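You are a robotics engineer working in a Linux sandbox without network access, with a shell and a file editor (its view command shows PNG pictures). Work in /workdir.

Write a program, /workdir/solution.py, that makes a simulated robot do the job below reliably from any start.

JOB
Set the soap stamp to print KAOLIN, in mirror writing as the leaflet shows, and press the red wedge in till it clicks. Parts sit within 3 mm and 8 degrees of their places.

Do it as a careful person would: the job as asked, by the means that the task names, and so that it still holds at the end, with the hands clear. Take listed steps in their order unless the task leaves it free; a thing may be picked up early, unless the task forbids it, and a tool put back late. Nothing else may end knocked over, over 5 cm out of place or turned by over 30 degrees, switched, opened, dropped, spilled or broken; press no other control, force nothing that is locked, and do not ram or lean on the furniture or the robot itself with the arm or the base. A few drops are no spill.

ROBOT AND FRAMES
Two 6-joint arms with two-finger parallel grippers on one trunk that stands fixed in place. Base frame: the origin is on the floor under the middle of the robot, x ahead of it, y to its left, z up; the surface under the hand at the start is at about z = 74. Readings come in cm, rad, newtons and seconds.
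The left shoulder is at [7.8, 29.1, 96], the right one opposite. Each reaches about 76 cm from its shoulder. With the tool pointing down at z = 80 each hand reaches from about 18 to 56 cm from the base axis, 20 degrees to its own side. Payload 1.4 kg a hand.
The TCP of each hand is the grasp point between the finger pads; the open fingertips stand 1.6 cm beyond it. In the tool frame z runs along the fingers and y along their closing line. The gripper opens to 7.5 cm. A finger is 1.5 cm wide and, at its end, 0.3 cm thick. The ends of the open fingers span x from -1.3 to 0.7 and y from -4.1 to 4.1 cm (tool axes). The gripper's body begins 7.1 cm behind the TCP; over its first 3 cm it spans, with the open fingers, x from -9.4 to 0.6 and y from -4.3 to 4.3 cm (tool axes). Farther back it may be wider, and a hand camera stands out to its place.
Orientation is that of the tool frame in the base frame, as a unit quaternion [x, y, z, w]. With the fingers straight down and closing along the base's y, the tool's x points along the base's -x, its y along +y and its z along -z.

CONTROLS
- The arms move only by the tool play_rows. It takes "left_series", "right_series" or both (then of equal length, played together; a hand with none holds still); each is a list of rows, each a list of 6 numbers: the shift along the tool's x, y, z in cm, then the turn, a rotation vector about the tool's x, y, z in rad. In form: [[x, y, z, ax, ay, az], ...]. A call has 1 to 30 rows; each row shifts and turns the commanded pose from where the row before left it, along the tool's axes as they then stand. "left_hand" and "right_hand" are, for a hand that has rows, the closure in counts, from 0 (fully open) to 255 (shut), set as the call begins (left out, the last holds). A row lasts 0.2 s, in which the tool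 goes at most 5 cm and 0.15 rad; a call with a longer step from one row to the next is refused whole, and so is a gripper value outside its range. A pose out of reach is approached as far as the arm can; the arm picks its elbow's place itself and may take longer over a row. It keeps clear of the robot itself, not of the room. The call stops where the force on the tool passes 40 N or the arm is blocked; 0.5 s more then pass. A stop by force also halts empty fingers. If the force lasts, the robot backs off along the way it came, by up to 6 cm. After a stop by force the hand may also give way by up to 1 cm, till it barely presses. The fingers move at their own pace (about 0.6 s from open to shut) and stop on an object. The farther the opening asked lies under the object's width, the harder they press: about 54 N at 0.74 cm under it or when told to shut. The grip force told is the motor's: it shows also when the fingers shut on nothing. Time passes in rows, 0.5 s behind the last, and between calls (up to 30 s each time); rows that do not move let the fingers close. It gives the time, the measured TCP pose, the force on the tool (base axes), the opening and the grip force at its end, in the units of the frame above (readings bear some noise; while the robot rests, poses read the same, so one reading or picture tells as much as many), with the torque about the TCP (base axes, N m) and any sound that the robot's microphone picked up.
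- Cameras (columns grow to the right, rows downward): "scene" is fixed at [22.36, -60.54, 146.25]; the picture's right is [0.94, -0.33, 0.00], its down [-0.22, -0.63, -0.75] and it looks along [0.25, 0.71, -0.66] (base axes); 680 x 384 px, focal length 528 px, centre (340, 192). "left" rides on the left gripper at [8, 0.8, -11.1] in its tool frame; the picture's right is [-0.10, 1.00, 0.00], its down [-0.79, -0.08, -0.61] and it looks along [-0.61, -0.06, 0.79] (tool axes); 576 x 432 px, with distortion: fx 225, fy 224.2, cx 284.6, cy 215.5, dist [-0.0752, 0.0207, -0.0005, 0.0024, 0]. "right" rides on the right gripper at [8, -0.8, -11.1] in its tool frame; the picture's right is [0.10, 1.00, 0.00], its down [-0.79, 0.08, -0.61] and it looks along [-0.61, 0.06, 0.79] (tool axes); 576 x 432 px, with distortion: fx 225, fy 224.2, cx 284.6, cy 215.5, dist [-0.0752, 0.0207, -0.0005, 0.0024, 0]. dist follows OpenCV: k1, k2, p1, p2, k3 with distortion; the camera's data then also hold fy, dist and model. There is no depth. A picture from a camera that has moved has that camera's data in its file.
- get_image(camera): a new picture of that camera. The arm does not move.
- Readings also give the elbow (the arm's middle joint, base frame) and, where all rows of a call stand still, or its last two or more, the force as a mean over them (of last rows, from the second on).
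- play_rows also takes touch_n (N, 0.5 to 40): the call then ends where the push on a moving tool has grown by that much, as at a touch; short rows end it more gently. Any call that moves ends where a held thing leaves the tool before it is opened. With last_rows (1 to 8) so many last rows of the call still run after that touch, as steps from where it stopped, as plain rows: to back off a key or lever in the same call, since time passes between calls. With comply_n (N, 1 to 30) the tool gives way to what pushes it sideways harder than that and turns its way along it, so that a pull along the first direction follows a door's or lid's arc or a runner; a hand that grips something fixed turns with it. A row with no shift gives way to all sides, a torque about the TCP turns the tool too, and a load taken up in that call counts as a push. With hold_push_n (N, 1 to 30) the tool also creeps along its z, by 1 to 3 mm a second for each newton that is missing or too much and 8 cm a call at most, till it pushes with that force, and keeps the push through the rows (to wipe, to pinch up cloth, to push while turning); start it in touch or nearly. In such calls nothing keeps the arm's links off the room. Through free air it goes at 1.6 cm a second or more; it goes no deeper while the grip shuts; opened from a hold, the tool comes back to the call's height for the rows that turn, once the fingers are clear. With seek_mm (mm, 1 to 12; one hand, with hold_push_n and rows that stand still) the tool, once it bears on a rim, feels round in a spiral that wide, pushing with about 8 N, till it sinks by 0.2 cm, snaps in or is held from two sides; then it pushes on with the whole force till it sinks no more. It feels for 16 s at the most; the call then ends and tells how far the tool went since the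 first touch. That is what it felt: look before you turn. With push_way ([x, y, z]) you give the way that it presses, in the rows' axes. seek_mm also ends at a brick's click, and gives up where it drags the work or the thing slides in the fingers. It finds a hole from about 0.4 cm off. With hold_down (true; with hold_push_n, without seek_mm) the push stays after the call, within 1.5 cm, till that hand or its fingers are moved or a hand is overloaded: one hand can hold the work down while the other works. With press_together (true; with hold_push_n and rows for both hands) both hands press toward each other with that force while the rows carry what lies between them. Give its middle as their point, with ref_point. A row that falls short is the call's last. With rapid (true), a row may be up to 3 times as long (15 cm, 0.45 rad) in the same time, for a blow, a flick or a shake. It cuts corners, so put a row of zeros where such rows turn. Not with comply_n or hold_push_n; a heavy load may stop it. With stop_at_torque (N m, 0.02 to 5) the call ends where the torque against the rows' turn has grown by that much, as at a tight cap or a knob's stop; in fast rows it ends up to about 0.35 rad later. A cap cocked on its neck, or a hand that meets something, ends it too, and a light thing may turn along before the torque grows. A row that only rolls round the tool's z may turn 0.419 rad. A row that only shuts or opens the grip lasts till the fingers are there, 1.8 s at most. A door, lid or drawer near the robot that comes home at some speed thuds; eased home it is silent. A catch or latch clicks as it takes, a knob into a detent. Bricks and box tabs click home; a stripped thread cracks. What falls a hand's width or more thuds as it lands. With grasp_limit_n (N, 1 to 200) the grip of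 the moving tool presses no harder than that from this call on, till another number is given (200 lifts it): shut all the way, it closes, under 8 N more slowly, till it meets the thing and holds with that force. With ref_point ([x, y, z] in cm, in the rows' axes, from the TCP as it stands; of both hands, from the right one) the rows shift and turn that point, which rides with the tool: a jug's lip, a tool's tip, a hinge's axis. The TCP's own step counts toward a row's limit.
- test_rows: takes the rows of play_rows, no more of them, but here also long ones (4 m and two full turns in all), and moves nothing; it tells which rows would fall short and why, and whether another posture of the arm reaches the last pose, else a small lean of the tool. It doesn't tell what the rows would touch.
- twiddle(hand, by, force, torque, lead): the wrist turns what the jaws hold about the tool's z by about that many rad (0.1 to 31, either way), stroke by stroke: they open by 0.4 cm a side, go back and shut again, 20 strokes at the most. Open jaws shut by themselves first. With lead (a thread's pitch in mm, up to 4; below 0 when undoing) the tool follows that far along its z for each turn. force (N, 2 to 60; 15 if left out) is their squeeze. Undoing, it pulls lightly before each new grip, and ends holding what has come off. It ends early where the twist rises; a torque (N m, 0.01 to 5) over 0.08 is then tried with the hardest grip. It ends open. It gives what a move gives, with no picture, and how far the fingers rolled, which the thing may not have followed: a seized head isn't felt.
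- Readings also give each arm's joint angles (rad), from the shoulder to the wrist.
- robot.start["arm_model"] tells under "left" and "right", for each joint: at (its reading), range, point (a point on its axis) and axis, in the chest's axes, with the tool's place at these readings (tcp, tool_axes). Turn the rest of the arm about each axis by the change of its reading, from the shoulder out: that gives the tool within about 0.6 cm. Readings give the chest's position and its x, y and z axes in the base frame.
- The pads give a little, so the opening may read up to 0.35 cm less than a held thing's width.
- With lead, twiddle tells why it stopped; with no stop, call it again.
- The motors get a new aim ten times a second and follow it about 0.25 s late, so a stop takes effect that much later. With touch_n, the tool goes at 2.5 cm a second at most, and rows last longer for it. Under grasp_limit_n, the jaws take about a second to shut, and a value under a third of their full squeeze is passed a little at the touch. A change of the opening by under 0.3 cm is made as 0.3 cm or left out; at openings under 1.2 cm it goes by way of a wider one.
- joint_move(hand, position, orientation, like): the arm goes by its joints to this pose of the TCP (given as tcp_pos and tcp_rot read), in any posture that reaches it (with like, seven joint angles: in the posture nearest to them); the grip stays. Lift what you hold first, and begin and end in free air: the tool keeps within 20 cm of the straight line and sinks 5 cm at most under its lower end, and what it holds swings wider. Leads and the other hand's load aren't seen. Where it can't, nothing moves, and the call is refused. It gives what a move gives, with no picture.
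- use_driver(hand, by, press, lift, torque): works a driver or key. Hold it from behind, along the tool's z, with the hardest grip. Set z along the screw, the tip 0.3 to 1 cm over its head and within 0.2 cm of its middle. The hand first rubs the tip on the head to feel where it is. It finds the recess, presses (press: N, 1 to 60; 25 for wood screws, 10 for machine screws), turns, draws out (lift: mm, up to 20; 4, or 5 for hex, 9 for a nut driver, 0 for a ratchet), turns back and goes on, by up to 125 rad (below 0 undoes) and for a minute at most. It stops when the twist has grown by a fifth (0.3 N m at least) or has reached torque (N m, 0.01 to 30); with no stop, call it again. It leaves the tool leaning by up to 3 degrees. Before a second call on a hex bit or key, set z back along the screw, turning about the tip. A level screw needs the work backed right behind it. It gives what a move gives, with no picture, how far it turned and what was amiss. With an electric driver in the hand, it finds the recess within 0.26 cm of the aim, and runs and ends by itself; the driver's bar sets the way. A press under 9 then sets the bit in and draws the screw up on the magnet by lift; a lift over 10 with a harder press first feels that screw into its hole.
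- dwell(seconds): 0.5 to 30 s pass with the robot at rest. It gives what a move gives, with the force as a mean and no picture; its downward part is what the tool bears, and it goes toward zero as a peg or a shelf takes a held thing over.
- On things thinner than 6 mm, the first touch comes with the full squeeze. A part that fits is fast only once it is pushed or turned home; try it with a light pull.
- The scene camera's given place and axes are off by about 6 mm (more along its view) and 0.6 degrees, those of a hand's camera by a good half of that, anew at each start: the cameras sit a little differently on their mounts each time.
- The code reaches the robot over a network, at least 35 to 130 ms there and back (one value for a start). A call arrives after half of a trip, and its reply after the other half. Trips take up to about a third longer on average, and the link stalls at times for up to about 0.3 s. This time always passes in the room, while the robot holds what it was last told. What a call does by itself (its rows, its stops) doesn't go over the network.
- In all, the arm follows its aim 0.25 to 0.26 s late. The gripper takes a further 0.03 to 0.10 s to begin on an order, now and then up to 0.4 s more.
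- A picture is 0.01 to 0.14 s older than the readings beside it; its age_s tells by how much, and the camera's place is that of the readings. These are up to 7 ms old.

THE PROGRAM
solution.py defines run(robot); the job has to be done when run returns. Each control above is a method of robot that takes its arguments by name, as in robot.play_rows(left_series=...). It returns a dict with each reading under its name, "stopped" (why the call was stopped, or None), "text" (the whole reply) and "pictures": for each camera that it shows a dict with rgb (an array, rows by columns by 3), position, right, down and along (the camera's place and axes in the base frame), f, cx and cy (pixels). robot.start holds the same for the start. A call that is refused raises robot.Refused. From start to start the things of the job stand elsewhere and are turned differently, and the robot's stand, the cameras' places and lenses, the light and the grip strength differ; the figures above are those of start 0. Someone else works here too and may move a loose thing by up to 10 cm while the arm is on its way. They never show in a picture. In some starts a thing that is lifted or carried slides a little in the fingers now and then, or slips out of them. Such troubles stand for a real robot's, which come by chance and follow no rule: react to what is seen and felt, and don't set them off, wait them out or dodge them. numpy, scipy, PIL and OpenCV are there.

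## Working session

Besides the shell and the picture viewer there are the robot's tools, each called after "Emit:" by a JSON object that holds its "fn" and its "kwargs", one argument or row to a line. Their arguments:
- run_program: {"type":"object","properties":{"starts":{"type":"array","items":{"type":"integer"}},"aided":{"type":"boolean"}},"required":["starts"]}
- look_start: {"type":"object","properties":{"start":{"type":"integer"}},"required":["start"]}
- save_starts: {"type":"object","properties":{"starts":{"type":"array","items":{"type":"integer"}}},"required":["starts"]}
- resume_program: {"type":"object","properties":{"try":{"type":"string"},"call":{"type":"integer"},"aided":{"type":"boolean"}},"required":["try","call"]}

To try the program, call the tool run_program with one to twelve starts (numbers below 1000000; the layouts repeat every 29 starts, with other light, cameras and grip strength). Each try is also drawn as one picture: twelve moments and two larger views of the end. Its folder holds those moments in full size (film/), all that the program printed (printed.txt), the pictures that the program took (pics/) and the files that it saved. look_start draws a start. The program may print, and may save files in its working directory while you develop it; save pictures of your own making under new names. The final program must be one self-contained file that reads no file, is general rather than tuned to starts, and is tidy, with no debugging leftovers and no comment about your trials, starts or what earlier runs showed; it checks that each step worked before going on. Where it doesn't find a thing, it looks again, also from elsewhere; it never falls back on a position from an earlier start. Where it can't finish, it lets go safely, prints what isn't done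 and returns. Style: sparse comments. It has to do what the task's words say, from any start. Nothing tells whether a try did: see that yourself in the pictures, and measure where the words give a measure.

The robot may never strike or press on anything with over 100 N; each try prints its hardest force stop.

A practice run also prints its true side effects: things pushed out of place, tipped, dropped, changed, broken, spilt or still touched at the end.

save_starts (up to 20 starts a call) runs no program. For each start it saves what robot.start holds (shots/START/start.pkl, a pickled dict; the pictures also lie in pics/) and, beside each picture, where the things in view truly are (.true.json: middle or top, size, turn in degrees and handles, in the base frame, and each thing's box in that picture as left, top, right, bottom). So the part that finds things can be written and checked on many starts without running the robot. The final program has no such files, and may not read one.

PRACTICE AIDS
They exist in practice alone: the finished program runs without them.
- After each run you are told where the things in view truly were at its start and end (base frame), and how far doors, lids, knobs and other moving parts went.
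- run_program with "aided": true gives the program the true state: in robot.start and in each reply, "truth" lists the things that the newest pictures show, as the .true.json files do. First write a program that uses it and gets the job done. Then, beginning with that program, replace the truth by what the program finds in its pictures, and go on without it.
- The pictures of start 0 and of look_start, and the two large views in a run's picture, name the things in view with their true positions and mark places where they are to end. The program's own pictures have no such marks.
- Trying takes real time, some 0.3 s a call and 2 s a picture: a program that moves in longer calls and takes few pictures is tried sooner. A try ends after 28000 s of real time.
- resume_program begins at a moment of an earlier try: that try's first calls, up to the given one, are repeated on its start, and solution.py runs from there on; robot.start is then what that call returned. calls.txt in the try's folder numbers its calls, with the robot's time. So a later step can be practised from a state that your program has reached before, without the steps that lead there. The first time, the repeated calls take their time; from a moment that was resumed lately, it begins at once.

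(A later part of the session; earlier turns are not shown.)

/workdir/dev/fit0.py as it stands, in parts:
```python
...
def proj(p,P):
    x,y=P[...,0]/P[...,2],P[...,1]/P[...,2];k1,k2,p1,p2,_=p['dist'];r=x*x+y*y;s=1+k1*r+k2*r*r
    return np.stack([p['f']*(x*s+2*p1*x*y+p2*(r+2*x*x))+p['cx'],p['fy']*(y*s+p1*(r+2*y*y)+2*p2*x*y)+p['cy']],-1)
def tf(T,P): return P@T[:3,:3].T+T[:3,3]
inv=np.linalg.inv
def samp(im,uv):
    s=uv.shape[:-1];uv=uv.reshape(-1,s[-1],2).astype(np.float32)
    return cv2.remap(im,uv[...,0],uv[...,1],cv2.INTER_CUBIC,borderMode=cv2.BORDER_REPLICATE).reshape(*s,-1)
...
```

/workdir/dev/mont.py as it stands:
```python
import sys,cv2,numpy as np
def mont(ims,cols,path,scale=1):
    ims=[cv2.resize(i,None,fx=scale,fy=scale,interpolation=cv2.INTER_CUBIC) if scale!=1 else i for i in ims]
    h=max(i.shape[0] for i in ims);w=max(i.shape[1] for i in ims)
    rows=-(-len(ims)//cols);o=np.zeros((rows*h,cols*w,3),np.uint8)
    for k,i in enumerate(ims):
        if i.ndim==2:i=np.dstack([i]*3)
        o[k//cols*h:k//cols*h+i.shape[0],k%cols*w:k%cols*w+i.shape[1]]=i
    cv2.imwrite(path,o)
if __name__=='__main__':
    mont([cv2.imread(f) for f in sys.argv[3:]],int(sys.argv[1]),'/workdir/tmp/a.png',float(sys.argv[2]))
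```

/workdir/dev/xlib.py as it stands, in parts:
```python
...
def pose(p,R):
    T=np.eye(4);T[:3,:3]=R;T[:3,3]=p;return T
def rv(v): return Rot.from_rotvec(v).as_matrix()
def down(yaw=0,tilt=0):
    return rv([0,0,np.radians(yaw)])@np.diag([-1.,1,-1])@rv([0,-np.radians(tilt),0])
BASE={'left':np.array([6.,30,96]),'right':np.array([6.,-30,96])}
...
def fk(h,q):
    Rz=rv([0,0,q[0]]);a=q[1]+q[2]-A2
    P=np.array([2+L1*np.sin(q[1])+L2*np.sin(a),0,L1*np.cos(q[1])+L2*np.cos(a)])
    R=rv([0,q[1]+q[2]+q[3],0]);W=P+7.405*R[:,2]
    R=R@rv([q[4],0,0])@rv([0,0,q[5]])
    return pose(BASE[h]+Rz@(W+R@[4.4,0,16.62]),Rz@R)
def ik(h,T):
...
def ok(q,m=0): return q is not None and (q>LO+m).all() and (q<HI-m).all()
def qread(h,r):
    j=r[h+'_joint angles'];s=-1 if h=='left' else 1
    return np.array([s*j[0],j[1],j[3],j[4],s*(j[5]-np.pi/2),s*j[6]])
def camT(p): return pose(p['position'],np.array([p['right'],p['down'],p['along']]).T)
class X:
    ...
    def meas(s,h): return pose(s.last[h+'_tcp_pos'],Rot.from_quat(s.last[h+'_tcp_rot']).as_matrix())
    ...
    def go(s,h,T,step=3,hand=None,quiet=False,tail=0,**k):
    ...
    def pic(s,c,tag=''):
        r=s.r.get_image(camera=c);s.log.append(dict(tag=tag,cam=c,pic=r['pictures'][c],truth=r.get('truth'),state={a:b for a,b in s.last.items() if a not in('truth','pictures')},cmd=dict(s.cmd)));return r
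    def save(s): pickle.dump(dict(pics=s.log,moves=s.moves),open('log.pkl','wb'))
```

View /workdir/tmp/a.png

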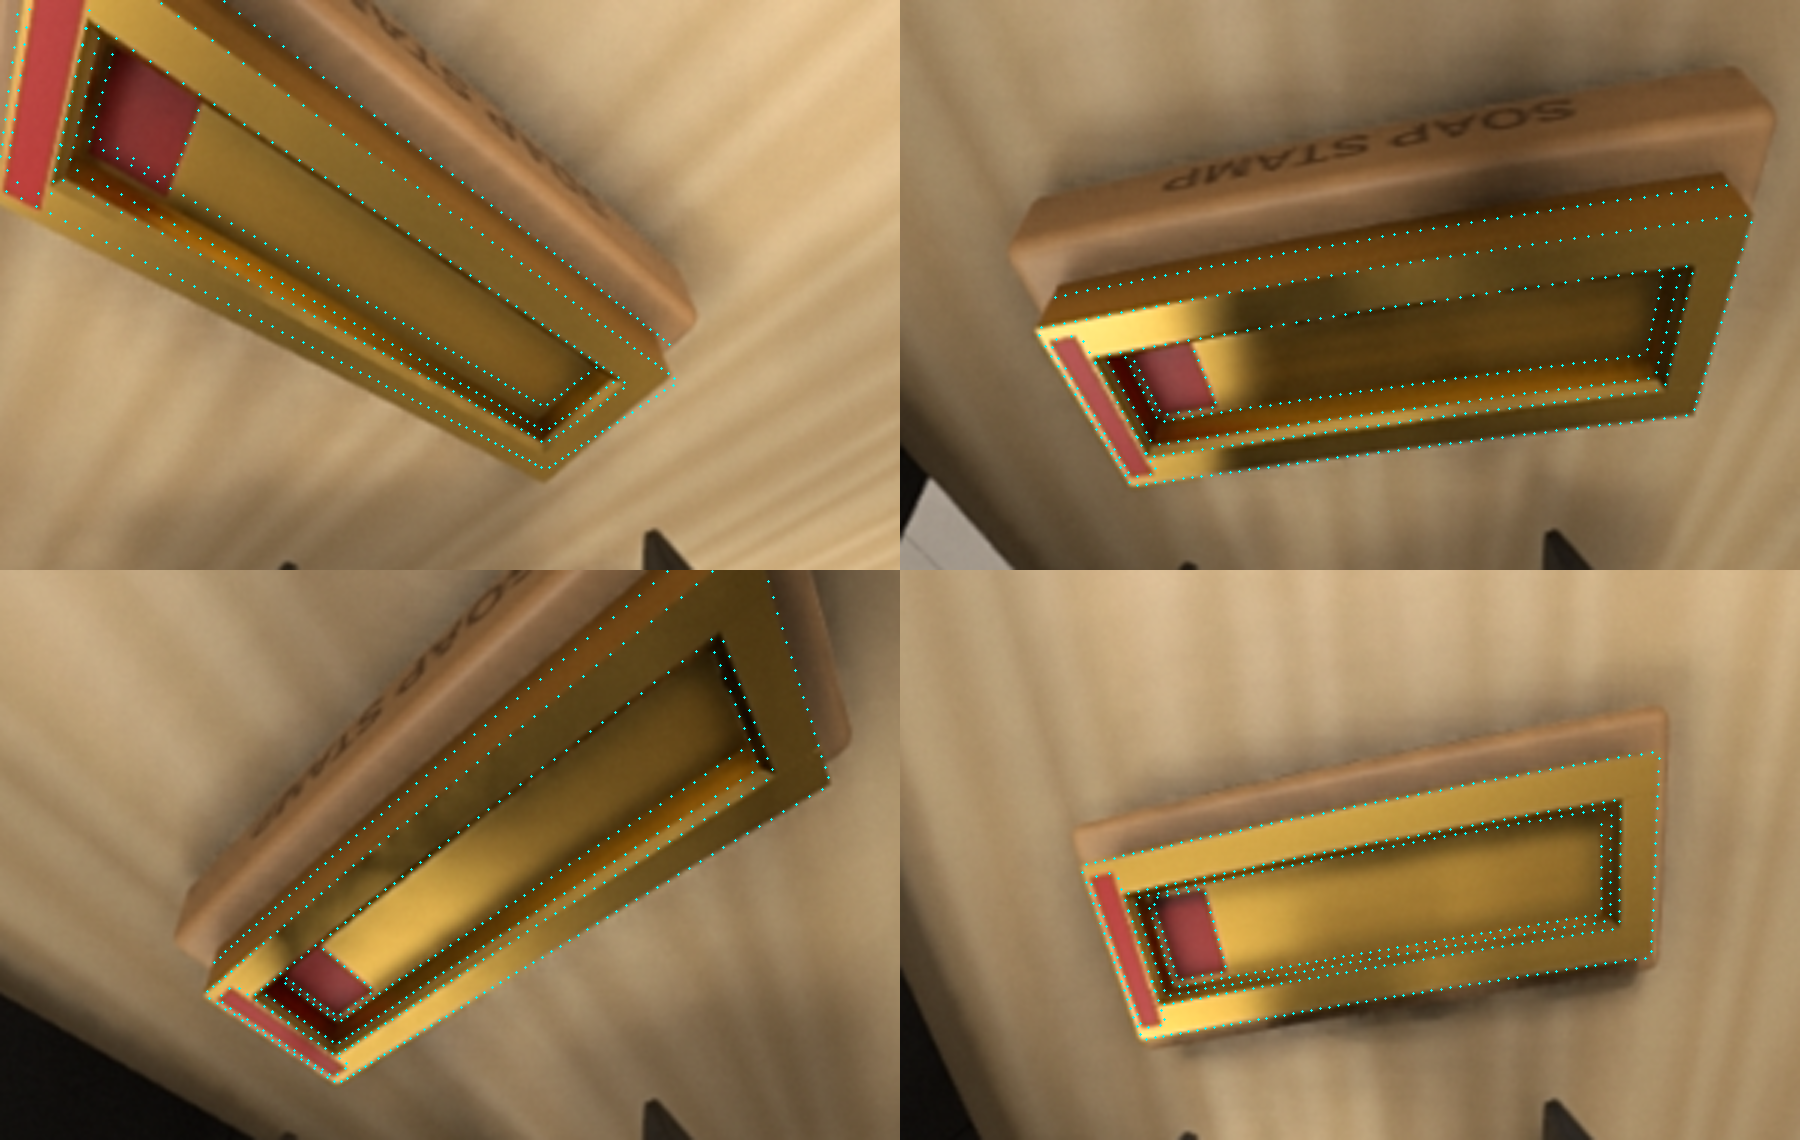

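```bash
cd /workdir; cat >> dev/xlib.py <<'EOF'
def jpath(h,A,B,lift=0):
    a,b=ik(h,A),ik(h,B);n=int(np.abs(b-a).max()/.1)+1
    o=[]
    for i in range(1,n+1):
        T=fk(h,a+(b-a)*i/n);z=A[2,3]+(B[2,3]-A[2,3])*i/n+lift*np.sin(np.pi*i/n);T[2,3]=max(T[2,3],z);o.append(T)
    return o
def extra(r): return [l for l in r['text'].split('\n') if not l.startswith(('left_','right_','time','chest')) and 'joints allow' not in l]
EOF
cat > dev/e3.py <<'EOF'
def jm(x,h,T):
    x.last=x.r.joint_move(hand=h,position=T[:3,3].tolist(),orientation=Rot.from_matrix(T[:3,:3]).as_quat().tolist())
    x.cmd[h]=T
    print('jm',x.last['time_s'],(1000*(qread(h,x.last)-ik(h,T))).round(),x.last[h+'_wrist_force'],extra(x.last))
def run(robot):
    x=X(robot)
    jm(x,'right',pose([38,-14,90],down(70,35)))
    jm(x,'left',pose([40,0,86],down(-20)))
    x.pic('right','side')
    for c in (255,200,150,100,0):
        x.go('left',x.cmd['left'],hand=c,tail=3);x.pic('left',f'open {c}')
        if c in(255,200):x.pic('right','side')
    x.go('left',pose([41,0,86],down(-110)),hand=150);x.pic('right','front')
    jm(x,'right',pose([25,-36,98],down(0)))
    T=pose([42,5,86],down(-30,10));q0=ik('left',T)
    jm(x,'left',T)
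    x.go('left',T,tail=3)
    for j in range(6):
        out=[]
        for d in [60,-60,0]+list(range(4,61,4))+list(range(56,-41,-4)):
            q=q0.copy();q[j]+=d/1000
            r=x.go('left',fk('left',q),quiet=True)
            out.append(f'{d}:{1000*(ik("left",x.meas("left"))[j]-q0[j]):.1f}')
        print(j,' '.join(out))
        x.go('left',T)
    x.save()
EOF
cat dev/xlib.py dev/e3.py > solution.py
```

```text
(no output)
```

Emit:
{"fn": "run_program", "kwargs": {
  "starts": [0]
}}

```text
start 0: the program ran to its end; ended at 224 s after 284 calls; force stops 0; side effects: none; picture: runs/006_start0/film.png
truly, at the start (base frame, cm): stamp holder middle [28.2, 5.8, 75.8], turned -178.0 degrees; letter n block middle [47.7, 13.8, 75.2], turned -176.0 degrees; letter i block middle [42.6, -1.1, 75.2], turned 41.0 degrees; letter l block middle [48.8, -2.5, 75.2], turned -149.0 degrees; letter o block middle [61.5, 3.4, 75.2], turned -46.0 degrees; letter a block middle [48.0, 24.5, 75.2], turned 64.0 degrees; letter k block middle [38.5, -9.1, 75.2], turned -153.0 degrees; lock wedge middle [49.0, -11.5, 75.0], turned -163.0 degrees; letter t block middle [43.3, 15.0, 75.2], turned -90.0 degrees; letter e block middle [49.8, -8.0, 75.2], turned -90.0 degrees; battery pack middle [47.3, 33.0, 76.2], turned -90.0 degrees; mould tube middle [53.3, -26.0, 80.0], turned -90.0 degrees; kaolin dose jar middle [56.3, 31.5, 76.7], turned -90.0 degrees; clamp knob middle [47.3, 40.5, 75.0], turned -90.0 degrees; stand post middle [47.3, 47.5, 82.8], turned -90.0 degrees; silicone end plug middle [47.8, -35.0, 75.0], turned -90.0 degrees
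truly, at the end (base frame, cm): stamp holder middle [28.2, 5.8, 75.8], turned -178.0 degrees; letter n block middle [47.7, 13.8, 75.2], turned -176.0 degrees; letter i block middle [42.6, -1.1, 75.2], turned 41.0 degrees; letter l block middle [48.8, -2.5, 75.2], turned -149.0 degrees; letter o block middle [61.5, 3.4, 75.2], turned -46.0 degrees; letter a block middle [48.0, 24.5, 75.2], turned 64.0 degrees; letter k block middle [38.5, -9.1, 75.2], turned -153.0 degrees; lock wedge middle [49.0, -11.5, 75.0], turned -163.0 degrees; letter t block middle [43.3, 15.0, 75.2], turned -90.0 degrees; letter e block middle [49.8, -8.0, 75.2], turned -90.0 degrees; battery pack middle [47.3, 33.0, 76.2], turned -90.0 degrees; kaolin dose jar middle [56.3, 31.5, 76.7], turned -90.0 degrees; silicone end plug middle [47.8, -35.0, 75.0], turned -90.0 degrees; mould tube middle [53.3, -26.0, 80.0], turned -90.0 degrees; oats dose jar middle [64.8, 31.5, 76.7], turned -90.0 degrees; clamp knob middle [47.3, 40.5, 75.0], turned -90.0 degrees
24:29.6 20:27.1 16:23.0 12:18.1 8:14.9 4:11.3 0:7.9 -4:3.8 -8:0.0 -12:-3.7 -16:-6.2 -20:-10.8 -24:-15.2 -28:-19.4 -32:-23.3 -36:-26.1 -40:-30.5
left t 52.6 err [-0.41 -0.25 -0.71] dq [-9. 19. -2.  3.  4.  3.] F [-0.7, -1.3, -0.4] w 3.13 None
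1 60:33.8 -60:-37.8 0:-21.6 4:-16.4 8:-7.9 12:-2.9 16:-2.9 20:-0.5 24:5.2 28:12.1 32:12.3 36:13.1 40:19.4 44:22.7 48:28.2 52:29.8 56:35.9 60:40.3 56:41.4 52:41.3 48:41.1 44:41.7 40:41.2 36:42.1 32:42.0 28:41.5 24:39.4 20:41.4 16:39.4 12:39.0 8:37.3 4:37.1 0:34.3 -4:31.9 -8:30.2 -12:20.2 -16:17.3 -20:14.0 -24:12.2 -28:9.0 -32:4.9 -36:3.5 -40:-11.5
left t 86.8 err [ 0.1  -0.18  0.61] dq [ -2. -13.  -4.   3.   2.   3.] F [1.8, -0.6, 0.8] w 3.13 None
2 60:41.0 -60:-49.6 0:-27.4 4:-16.4 8:-10.5 12:-8.8 16:4.7 20:2.6 24:9.1 28:9.1 32:19.8 36:23.9 40:21.9 44:23.4 48:31.7 52:29.9 56:35.5 60:37.6 56:38.3 52:37.9 48:36.2 44:38.1 40:38.1 36:35.9 32:36.4 28:35.4 24:36.6 20:26.3 16:28.3 12:25.7 8:13.0 4:13.7 0:10.5 -4:11.0 -8:8.0 -12:-6.0 -16:-6.7 -20:-8.0 -24:-8.4 -28:-18.1 -32:-19.6 -36:-22.3 -40:-26.5
left t 121.5 err [ 0.22 -0.16  0.54] dq [ 0. -9. -7.  3.  4.  3.] F [0.8, 0.7, 0.8] w 3.13 None
3 60:41.0 -60:-29.0 0:-19.6 4:-11.7 8:-5.9 12:-5.3 16:9.7 20:9.7 24:15.9 28:18.2 32:27.0 36:28.8 40:28.2 44:31.5 48:35.3 52:40.2 56:45.4 60:47.3 56:46.6 52:53.8 48:51.4 44:51.0 40:49.9 36:47.8 32:40.1 28:43.9 24:36.8 20:32.3 16:27.2 12:22.9 8:20.2 4:15.1 0:15.6 -4:14.0 -8:11.8 -12:7.8 -16:-3.1 -20:-8.2 -24:-7.3 -28:-13.3 -32:-12.3 -36:-16.0 -40:-16.0
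left t 155.9 err [ 0.39 -0.23  0.37] dq [  0.  -6.  -4. -11.   2.   3.] F [-0.9, 1.5, 0.0] w 3.13 None
4 60:36.6 -60:-25.3 0:-22.6 4:-13.6 8:-4.7 12:-4.8 16:5.7 20:5.7 24:16.6 28:16.2 32:16.2 36:24.8 40:24.6 44:30.9 48:32.8 52:39.8 56:43.7 60:50.1 56:52.6 52:50.0 48:50.0 44:47.9 40:48.1 36:48.8 32:46.9 28:46.9 24:37.9 20:33.4 16:33.4 12:33.8 8:23.5 4:19.0 0:19.1 -4:10.0 -8:6.3 -12:6.5 -16:3.8 -20:0.2 -24:-4.4 -28:-8.2 -32:-14.6 -36:-14.4 -40:-19.0
left t 190.1 err [0.34 0.17 0.27] dq [  2.  -4.  -4.  -1. -14.   5.] F [0.7, -0.3, 1.3] w 3.13 None
5 60:40.8 -60:-19.6 0:-20.1 4:-7.5 8:-0.8 12:1.7 16:8.9 20:12.3 24:15.2 28:17.9 32:21.5 36:26.0 40:31.8 44:33.9 48:40.1 52:44.5 56:46.3 60:49.6 56:49.6 52:49.8 48:49.8 44:50.1 40:49.0 36:48.0 32:48.0 28:49.0 24:38.6 20:38.0 16:31.6 12:29.6 8:22.1 4:22.0 0:13.8 -4:13.2 -8:7.4 -12:4.4 -16:-0.4 -20:-3.4 -24:-9.3 -28:-11.9 -32:-12.3 -36:-20.3 -40:-20.3
left t 224.2 err [ 0.23 -0.01  0.24] dq [  2.  -2.  -5.  -1.  -7. -11.] F [-1.3, 0.5, 0.1] w 3.13 None
```

```bash
cd /workdir; head -14 runs/006_start0/printed.txt | cut -c1-420; python3 - <<'EOF'
import sys;sys.path.insert(0,'dev')
from xlib import *
from mont import mont
L=pickle.load(open('runs/006_start0/log.pkl','rb'))['pics']
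print([(i,p['tag']) for i,p in enumerate(L)])
g=lambda a:(255*(a/255.)**.6).astype(np.uint8)
im=lambda i:g(L[i]['pic']['rgb'][...,::-1])
mont([np.rot90(im(i),2)[100:432,100:480] for i in (0,2,8)]+[im(i)[100:432,100:480] for i in (1,3,5)],3,'tmp/a.png',1.5)
EOF
```

```text
jm 1.3 [  2.  22. -12.  65.  42. 102.] [2.0, 1.1, -0.5] []
jm 2.6 [  1. -18.  45.  -7.  12. -22.] [-3.9, 2.7, 0.0] []
left t 4.6 err [-0.02 -0.23  0.59] dq [ -1. -18.   9.  -7.  11. -10.] F [-1.9, 1.8, -0.1] w 0.0 None
left t 6.3 err [ 0.   -0.25  0.58] dq [ -1. -18.   9.  -7.   9. -10.] F [-1.3, 1.6, -0.5] w 1.58 None
left t 8.0 err [ 0.02 -0.26  0.58] dq [ -1. -18.   7.  -7.   9. -10.] F [-0.4, 0.5, 0.0] w 3.1 None
left t 9.7 err [-0.14 -0.16  0.59] dq [ -1. -14.   2.   3.   9. -10.] F [-4.4, 2.5, -0.5] w 4.61 None
left t 11.5 err [-0.05 -0.18  0.58] dq [  1. -14.   0.   2.   9. -10.] F [-2.2, 1.6, -0.7] w 7.49 None
left t 14.6 err [-0.42  0.26 -0.96] dq [  18.   82. -114.   58.    9. -312.] F [3.7, -2.2, 0.7] w 3.13 None
jm 15.8 [  8.   6.  15. -73. -39. -56.] [-0.4, 0.8, -1.4] []
jm 16.9 [  4.  26. -19.  48.   5. 101.] [2.8, -0.5, 0.7] []
left t 18.2 err [-0.06  0.21 -0.79] dq [ 4. 24. -7.  6.  5. 10.] F [2.8, -2.1, 0.6] w 3.13 None
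0 60:50.0 -60:-55.9 0:-6.2 4:-1.1 8:-0.5 12:1.0 16:9.6 20:10.1 24:12.1 28:17.0 32:20.0 36:24.3 40:26.9 44:32.5 48:36.8 52:41.7 56:44.6 60:48.1 56:48.1 52:47.4 48:45.9 44:42.2 40:42.1 36:42.2 32:37.3 28:33.8 24:29.6 20:27.1 16:23.0 12:18.1 8:14.9 4:11.3 0:7.9 -4:3.8 -8:0.0 -12:-3.7 -16:-6.2 -20:-10.8 -24:-15.2 -28:-19.4 -32:-23.3 -36:-26.1 -40:-30.5
left t 52.6 err [-0.41 -0.25 -0.71] dq [-9. 19. -2.  3.  4.  3.] F [-0.7, -1.3, -0.4] w 3.13 None
1 60:33.8 -60:-37.8 0:-21.6 4:-16.4 8:-7.9 12:-2.9 16:-2.9 20:-0.5 24:5.2 28:12.1 32:12.3 36:13.1 40:19.4 44:22.7 48:28.2 52:29.8 56:35.9 60:40.3 56:41.4 52:41.3 48:41.1 44:41.7 40:41.2 36:42.1 32:42.0 28:41.5 24:39.4 20:41.4 16:39.4 12:39.0 8:37.3 4:37.1 0:34.3 -4:31.9 -8:30.2 -12:20.2 -16:17.3 -20:14.0 -24:12.2 -28:9.0 -32:4.9 -36:3.5 -40:-11.5
[(0, 'side'), (1, 'open 255'), (2, 'side'), (3, 'open 200'), (4, 'side'), (5, 'open 150'), (6, 'open 100'), (7, 'open 0'), (8, 'front')]
```

View /workdir/tmp/a.png

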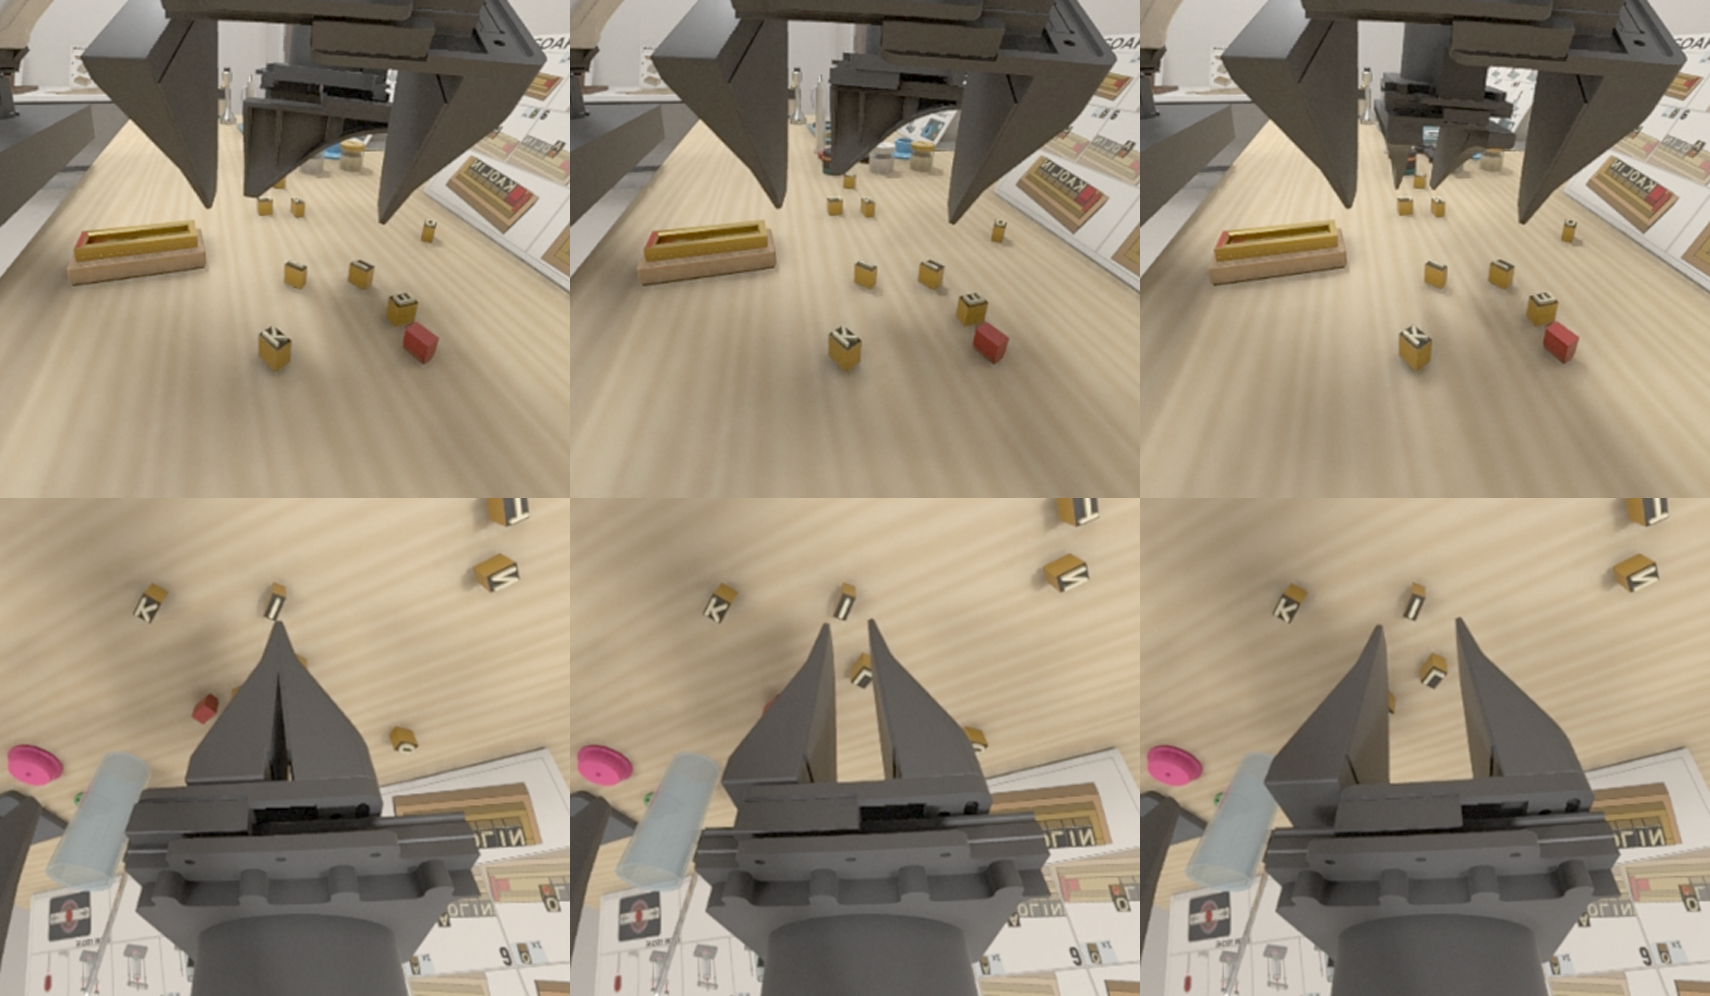

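```bash
cd /workdir; python3 - <<'EOF'
import sys;sys.path.insert(0,'dev')
from fit0 import *
L=pickle.load(open('runs/006_start0/log.pkl','rb'))['pics']
o=[]
for i,ax in((2,0),(8,1)):
    l=L[i];s=l['state'];T=pose(s['left_tcp_pos'],Rot.from_quat(s['left_tcp_rot']).as_matrix());p=l['pic']
    U,Z=np.meshgrid(np.arange(-9,5,.02),np.arange(-9,5,.02));P=np.stack([U,0*U,Z] if ax==0 else [0*U,U,Z],-1)
    a=samp(p['rgb'],proj(p,tf(inv(camT(p))@T,P)))[...,::-1];a=(255*(a/255.)**.6).astype(np.uint8).copy()
    for k in range(14):cv2.line(a,(k*50,0),(k*50,700),(255,255,255) if k==9 else (255,200,0),1);cv2.line(a,(0,k*50),(700,k*50),(255,255,255) if k==9 else (255,200,0),1)
    o.append(a)
mont(o,2,'tmp/a.png')
EOF
cat > dev/e4.py <<'EOF'
def run(robot):
    x=X(robot);rng=np.random.default_rng(0);D=[]
    x.go('right',pose([25,-36,98],down(0)))
    T=pose([42,5,84],down(-30,10));q0=ik('left',T)
    x.go('left',T,tail=2)
    for mode in (0,1):
      for it in range(90):
        q=ik('left',x.meas('left'))
        sg=np.where(rng.random(6)<.5+np.clip((q0-q)*10,-.5,.5),1,-1)
        a=sg*rng.uniform(.4,2.4 if mode==0 else 1.8,6)*np.array([10,24,20,17,17,15])/1000
        A=fk('left',q+a)
        r=x.go('left',[A]*(1+mode)+[fk('left',q)],quiet=True,tail=1)
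        D.append((mode,a,ik('left',x.meas('left'))-q))
    s=np.array([1,1,-1,1,1,1.])
    for mode in (2,3):
      for it in range(40):
        t=q0+rng.uniform(-.01,.01,6)
        b=s*np.array([10,24,20,17,17,15])/1000
        if mode==2: path=[t-3*b,t-3*b,t-b,t,t+b]
        else: path=[t+b*k for k in(2.4,-2.2,2,-1.8,1.65,-1.5,1.4,-1.3,1.2,-1.1,1,0)]
        r=x.go('left',[fk('left',q) for q in path],quiet=True,tail=1,step=4.9)
        D.append((mode,t-q0,ik('left',x.meas('left'))-t))
    pickle.dump(D,open('D.pkl','wb'))
EOF
cat dev/xlib.py dev/e4.py > solution.py
```

```text
(no output)
```

View /workdir/tmp/a.png

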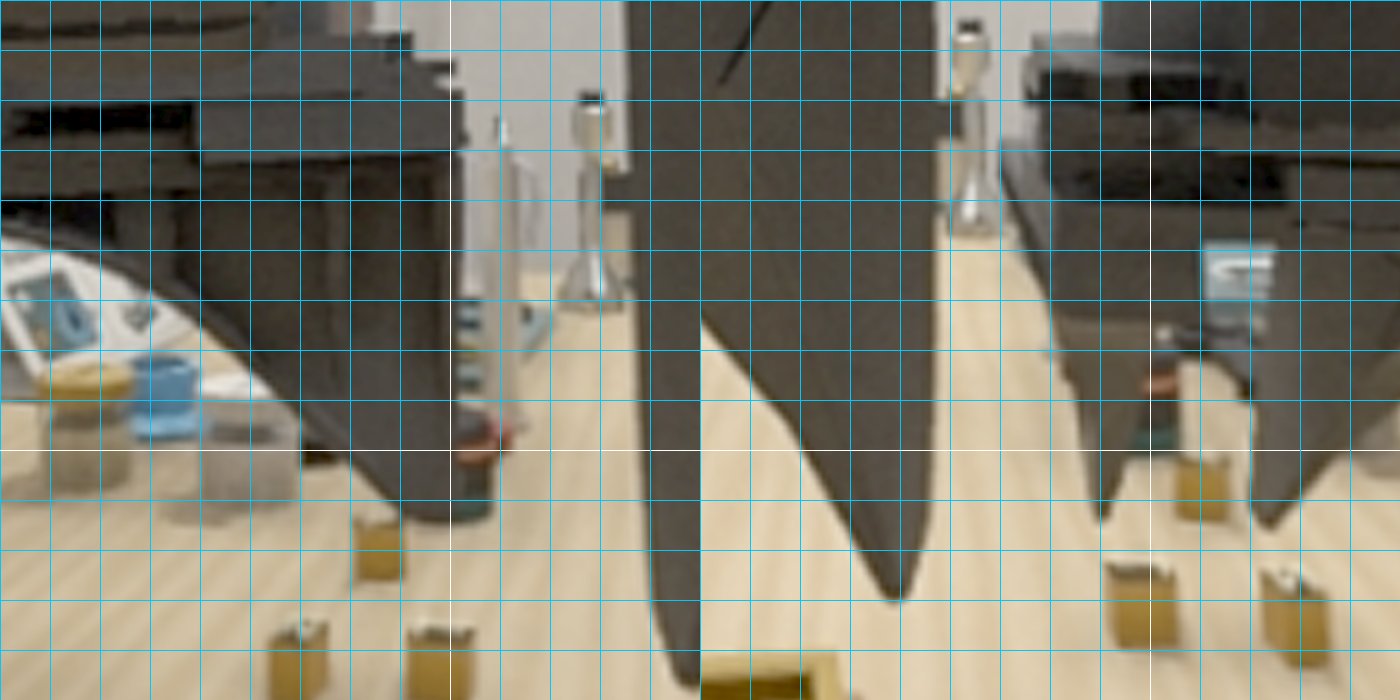

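Emit:
{"fn": "run_program", "kwargs": {
  "starts": [0]
}}

```text
start 0: the program ran to its end; ended at 450 s after 262 calls; force stops 0; side effects: none; picture: runs/007_start0/film.png
truly, at the start (base frame, cm): stamp holder middle [28.2, 5.8, 75.8], turned -178.0 degrees; letter n block middle [47.7, 13.8, 75.2], turned -176.0 degrees; letter i block middle [42.6, -1.1, 75.2], turned 41.0 degrees; letter l block middle [48.8, -2.5, 75.2], turned -149.0 degrees; letter o block middle [61.5, 3.4, 75.2], turned -46.0 degrees; letter a block middle [48.0, 24.5, 75.2], turned 64.0 degrees; letter k block middle [38.5, -9.1, 75.2], turned -153.0 degrees; lock wedge middle [49.0, -11.5, 75.0], turned -163.0 degrees; letter t block middle [43.3, 15.0, 75.2], turned -90.0 degrees; letter e block middle [49.8, -8.0, 75.2], turned -90.0 degrees; battery pack middle [47.3, 33.0, 76.2], turned -90.0 degrees; mould tube middle [53.3, -26.0, 80.0], turned -90.0 degrees; kaolin dose jar middle [56.3, 31.5, 76.7], turned -90.0 degrees; clamp knob middle [47.3, 40.5, 75.0], turned -90.0 degrees; stand post middle [47.3, 47.5, 82.8], turned -90.0 degrees; silicone end plug middle [47.8, -35.0, 75.0], turned -90.0 degrees
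truly, at the end (base frame, cm): stamp holder middle [28.2, 5.8, 75.8], turned -178.0 degrees; letter n block middle [47.7, 13.8, 75.2], turned -176.0 degrees; letter i block middle [42.6, -1.1, 75.2], turned 41.0 degrees; letter l block middle [48.8, -2.5, 75.2], turned -149.0 degrees; letter o block middle [61.5, 3.4, 75.2], turned -46.0 degrees; letter a block middle [48.0, 24.5, 75.2], turned 64.0 degrees; letter k block middle [38.5, -9.1, 75.2], turned -153.0 degrees; lock wedge middle [49.0, -11.5, 75.0], turned -163.0 degrees; letter t block middle [43.3, 15.0, 75.2], turned -90.0 degrees; letter e block middle [49.8, -8.0, 75.2], turned -90.0 degrees; battery pack middle [47.3, 33.0, 76.2], turned -90.0 degrees; kaolin dose jar middle [56.3, 31.5, 76.7], turned -90.0 degrees; silicone end plug middle [47.8, -35.0, 75.0], turned -90.0 degrees; mould tube middle [53.3, -26.0, 80.0], turned -90.0 degrees; clamp knob middle [47.3, 40.5, 75.0], turned -90.0 degrees; soap stamp leaflet middle [78.7, -4.8, 87.3], turned -96.0 degrees
right t 2.6 err [-0.38  0.44  0.19] dq [  8. -10.   2.  16.   2.  42.] F [-0.4, 0.2, -0.2] w 7.49 None
left t 5.1 err [-0.49  0.32  0.36] dq [  5. -18.  15.  11.  11. -14.] F [-3.2, 2.5, 0.9] w 7.49 None
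```

```bash
cd /workdir; cat > dev/an4.py <<'EOF'
import sys;sys.path.insert(0,'dev')
from xlib import *
D=pickle.load(open(sys.argv[1]+'/D.pkl','rb'))
img=np.full((600,1500,3),255,np.uint8)
for m in (0,1):
    A=np.array([d[1] for d in D if d[0]==m])*1000;Q=np.array([d[2] for d in D if d[0]==m])*1000
    for j in range(6):
        ox,oy=j*250+10,m*300+250
        for k in range(0,61,10):cv2.line(img,(ox+k*4,oy+30),(ox+k*4,oy-240),(220,220,220))
        for k in range(0,31,5):cv2.line(img,(ox,oy-k*8),(ox+240,oy-k*8),(220,220,220) if k else (0,0,0))
        for a,q in zip(A[:,j],Q[:,j]):cv2.circle(img,(int(ox+abs(a)*4),int(oy-q*np.sign(a)*8)),2,(0,0,255) if a>0 else (255,0,0),-1)
cv2.imwrite('tmp/a.png',img)
for m in (2,3):
    Q=np.array([d[2] for d in D if d[0]==m])*1000
    print(m,Q.mean(0),Q.std(0))
    q0=ik('left',pose([42,5,84],down(-30,10)))
    print(np.std([fk('left',q0+q/1000)[:3,3] for q in Q],0))
EOF
python3 dev/an4.py runs/007_start0
```

```text
2 [  0.701   8.745 -11.402  11.383   2.199   2.334] [1.354 3.333 4.977 4.426 1.74  1.722]
[0.049 0.05  0.065]
3 [-1.238 12.009 -6.519  6.03   0.728  0.497] [1.379 2.695 3.843 2.533 1.569 1.29 ]
[0.061 0.053 0.091]
```

View /workdir/tmp/a.png

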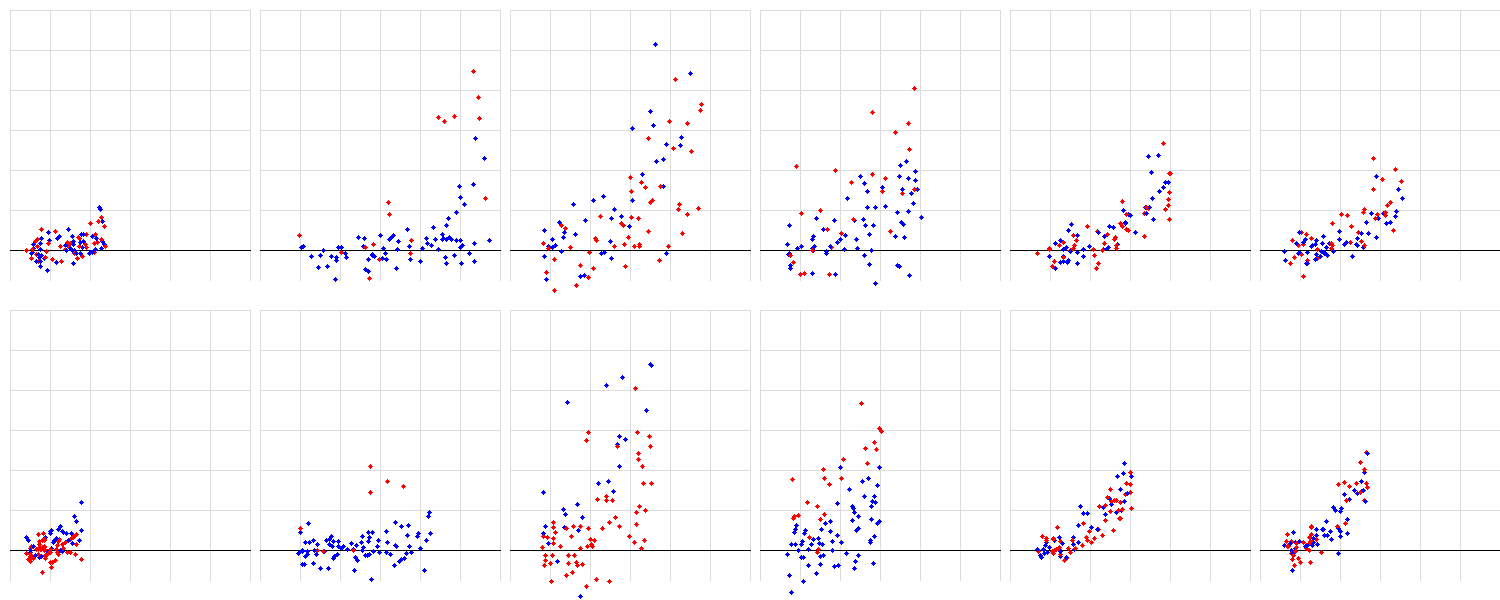

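```bash
cd /workdir; cat > dev/e5.py <<'EOF'
HP=np.array([[0,y,1.2,.6] for y in(-2,2)]+[[x,y,z,r] for y in(-3.5,3.5) for x,z,r in((-1.5,-2,2),(-2,-6,3),(-7,-6.5,2.7))]+[[-4.4,0,z,4.6] for z in(-11,-16,-21,-25)]+[[8,0,-11.1,2.6],[4,0,-12,1.6]])
def clear(T,tr):
    P=HP[:,:3]@T[:3,:3].T+T[:3,3];r=HP[:,3]
    e=tr['off']
    d=(P[:,2]-r-78.3).min()+1.
    for x,y,R,top in((53.3,-26,2.9,86),(47.3,47.5,2,92),(66.3,-36,2,92),(47.3,33,2.4,78.5),(56.3,31.5,2.5,79.5),(64.8,31.5,2.5,79.5),(55,-50,7,92)):
        d=min(d,(np.hypot(np.maximum(np.hypot(P[:,0]-x-e[0],P[:,1]-y-e[1])-R,0),np.maximum(P[:,2]-top,0))-r).min()-1.5)
    d=min(d,((66+e[0]+(P[:,2]-74)*.55-P[:,0])-r).min(),(P[:,0]-r-16).min())
    return d
def reach(h,T):
    return ok(ik(h,T),.06)
def high(h,T):
    for dz in(94,):
        for back in np.arange(0,20,1.):
            for t in np.arange(0,.9,.05):
                U=T.copy();U[2,3]=max(dz,T[2,3]);d=U[:3,3]-BASE[h];d[2]=0;d/=np.linalg.norm(d)
                U[:3,3]-=back*d;U[:3,:3]=rv(t*np.cross(d,[0,0,1.]))@U[:3,:3]
                if reach(h,U):return U
def run(robot):
    x=X(robot);rng=np.random.default_rng(int(abs(robot.start['left_tcp_pos'][0]*100)))
    tr={t['name']:t for t in robot.start['truth']}
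    tr['off']=np.array(tr['mould tube']['centre'][:2])-[53.3,-26]
    park={h:pose([26,s*38,98],down(0,10)) for h,s in(('left',1),('right',-1))}
    for h in park:x.go(h,jpath(h,x.cmd[h],park[h]),hand=150);
    def visit(h,T,tag):
        U=high(h,T)
        if U is None:return False
        cur=high(h,x.cmd[h])
        path=jpath(h,x.cmd[h],cur)+jpath(h,cur,U)+jpath(h,U,T)
        if min(clear(P,tr) for P in path)<0 or not all(ok(ik(h,P)) for P in path):return False
        x.go(h,path,quiet=True,tail=2)
        if extra(x.last):print(extra(x.last));raise SystemExit
        x.pic(h,tag);return True
    try:
      for h,s in(('left',1),('right',-1)):
        x.pic(h,'park')
        for p,yaw,tilt in(([32,20,96],-25,5),([32,0,96],-45,5),([46,22,96],-10,20),([44,0,96],-25,20),([56,12,95],-20,32)):
            visit(h,pose([p[0],s*p[1],p[2]],down(s*yaw,tilt)),'survey')
        names=[n for n in tr if 'letter' in n or 'wedge' in n]+['stamp holder']*5
        for n in names:
            c=np.array(tr[n]['centre'])
            for _ in range(60):
                R=down(rng.uniform(-150,150),rng.uniform(-10,40))
                p=c+[0,0,1.]-R@[rng.uniform(0,3.5),0,rng.uniform(3.5,7)]
                T=pose(p,R)
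                if reach(h,T) and clear(T,tr)>0 and p[2]>80 and visit(h,T,n):break
        U=high(h,x.cmd[h]);x.go(h,jpath(h,x.cmd[h],U)+jpath(h,U,park[h]),quiet=True)
    except SystemExit: pass
    x.save();print(len(x.log))
EOF
cat dev/xlib.py dev/e5.py > solution.py
```

```text
(no output)
```

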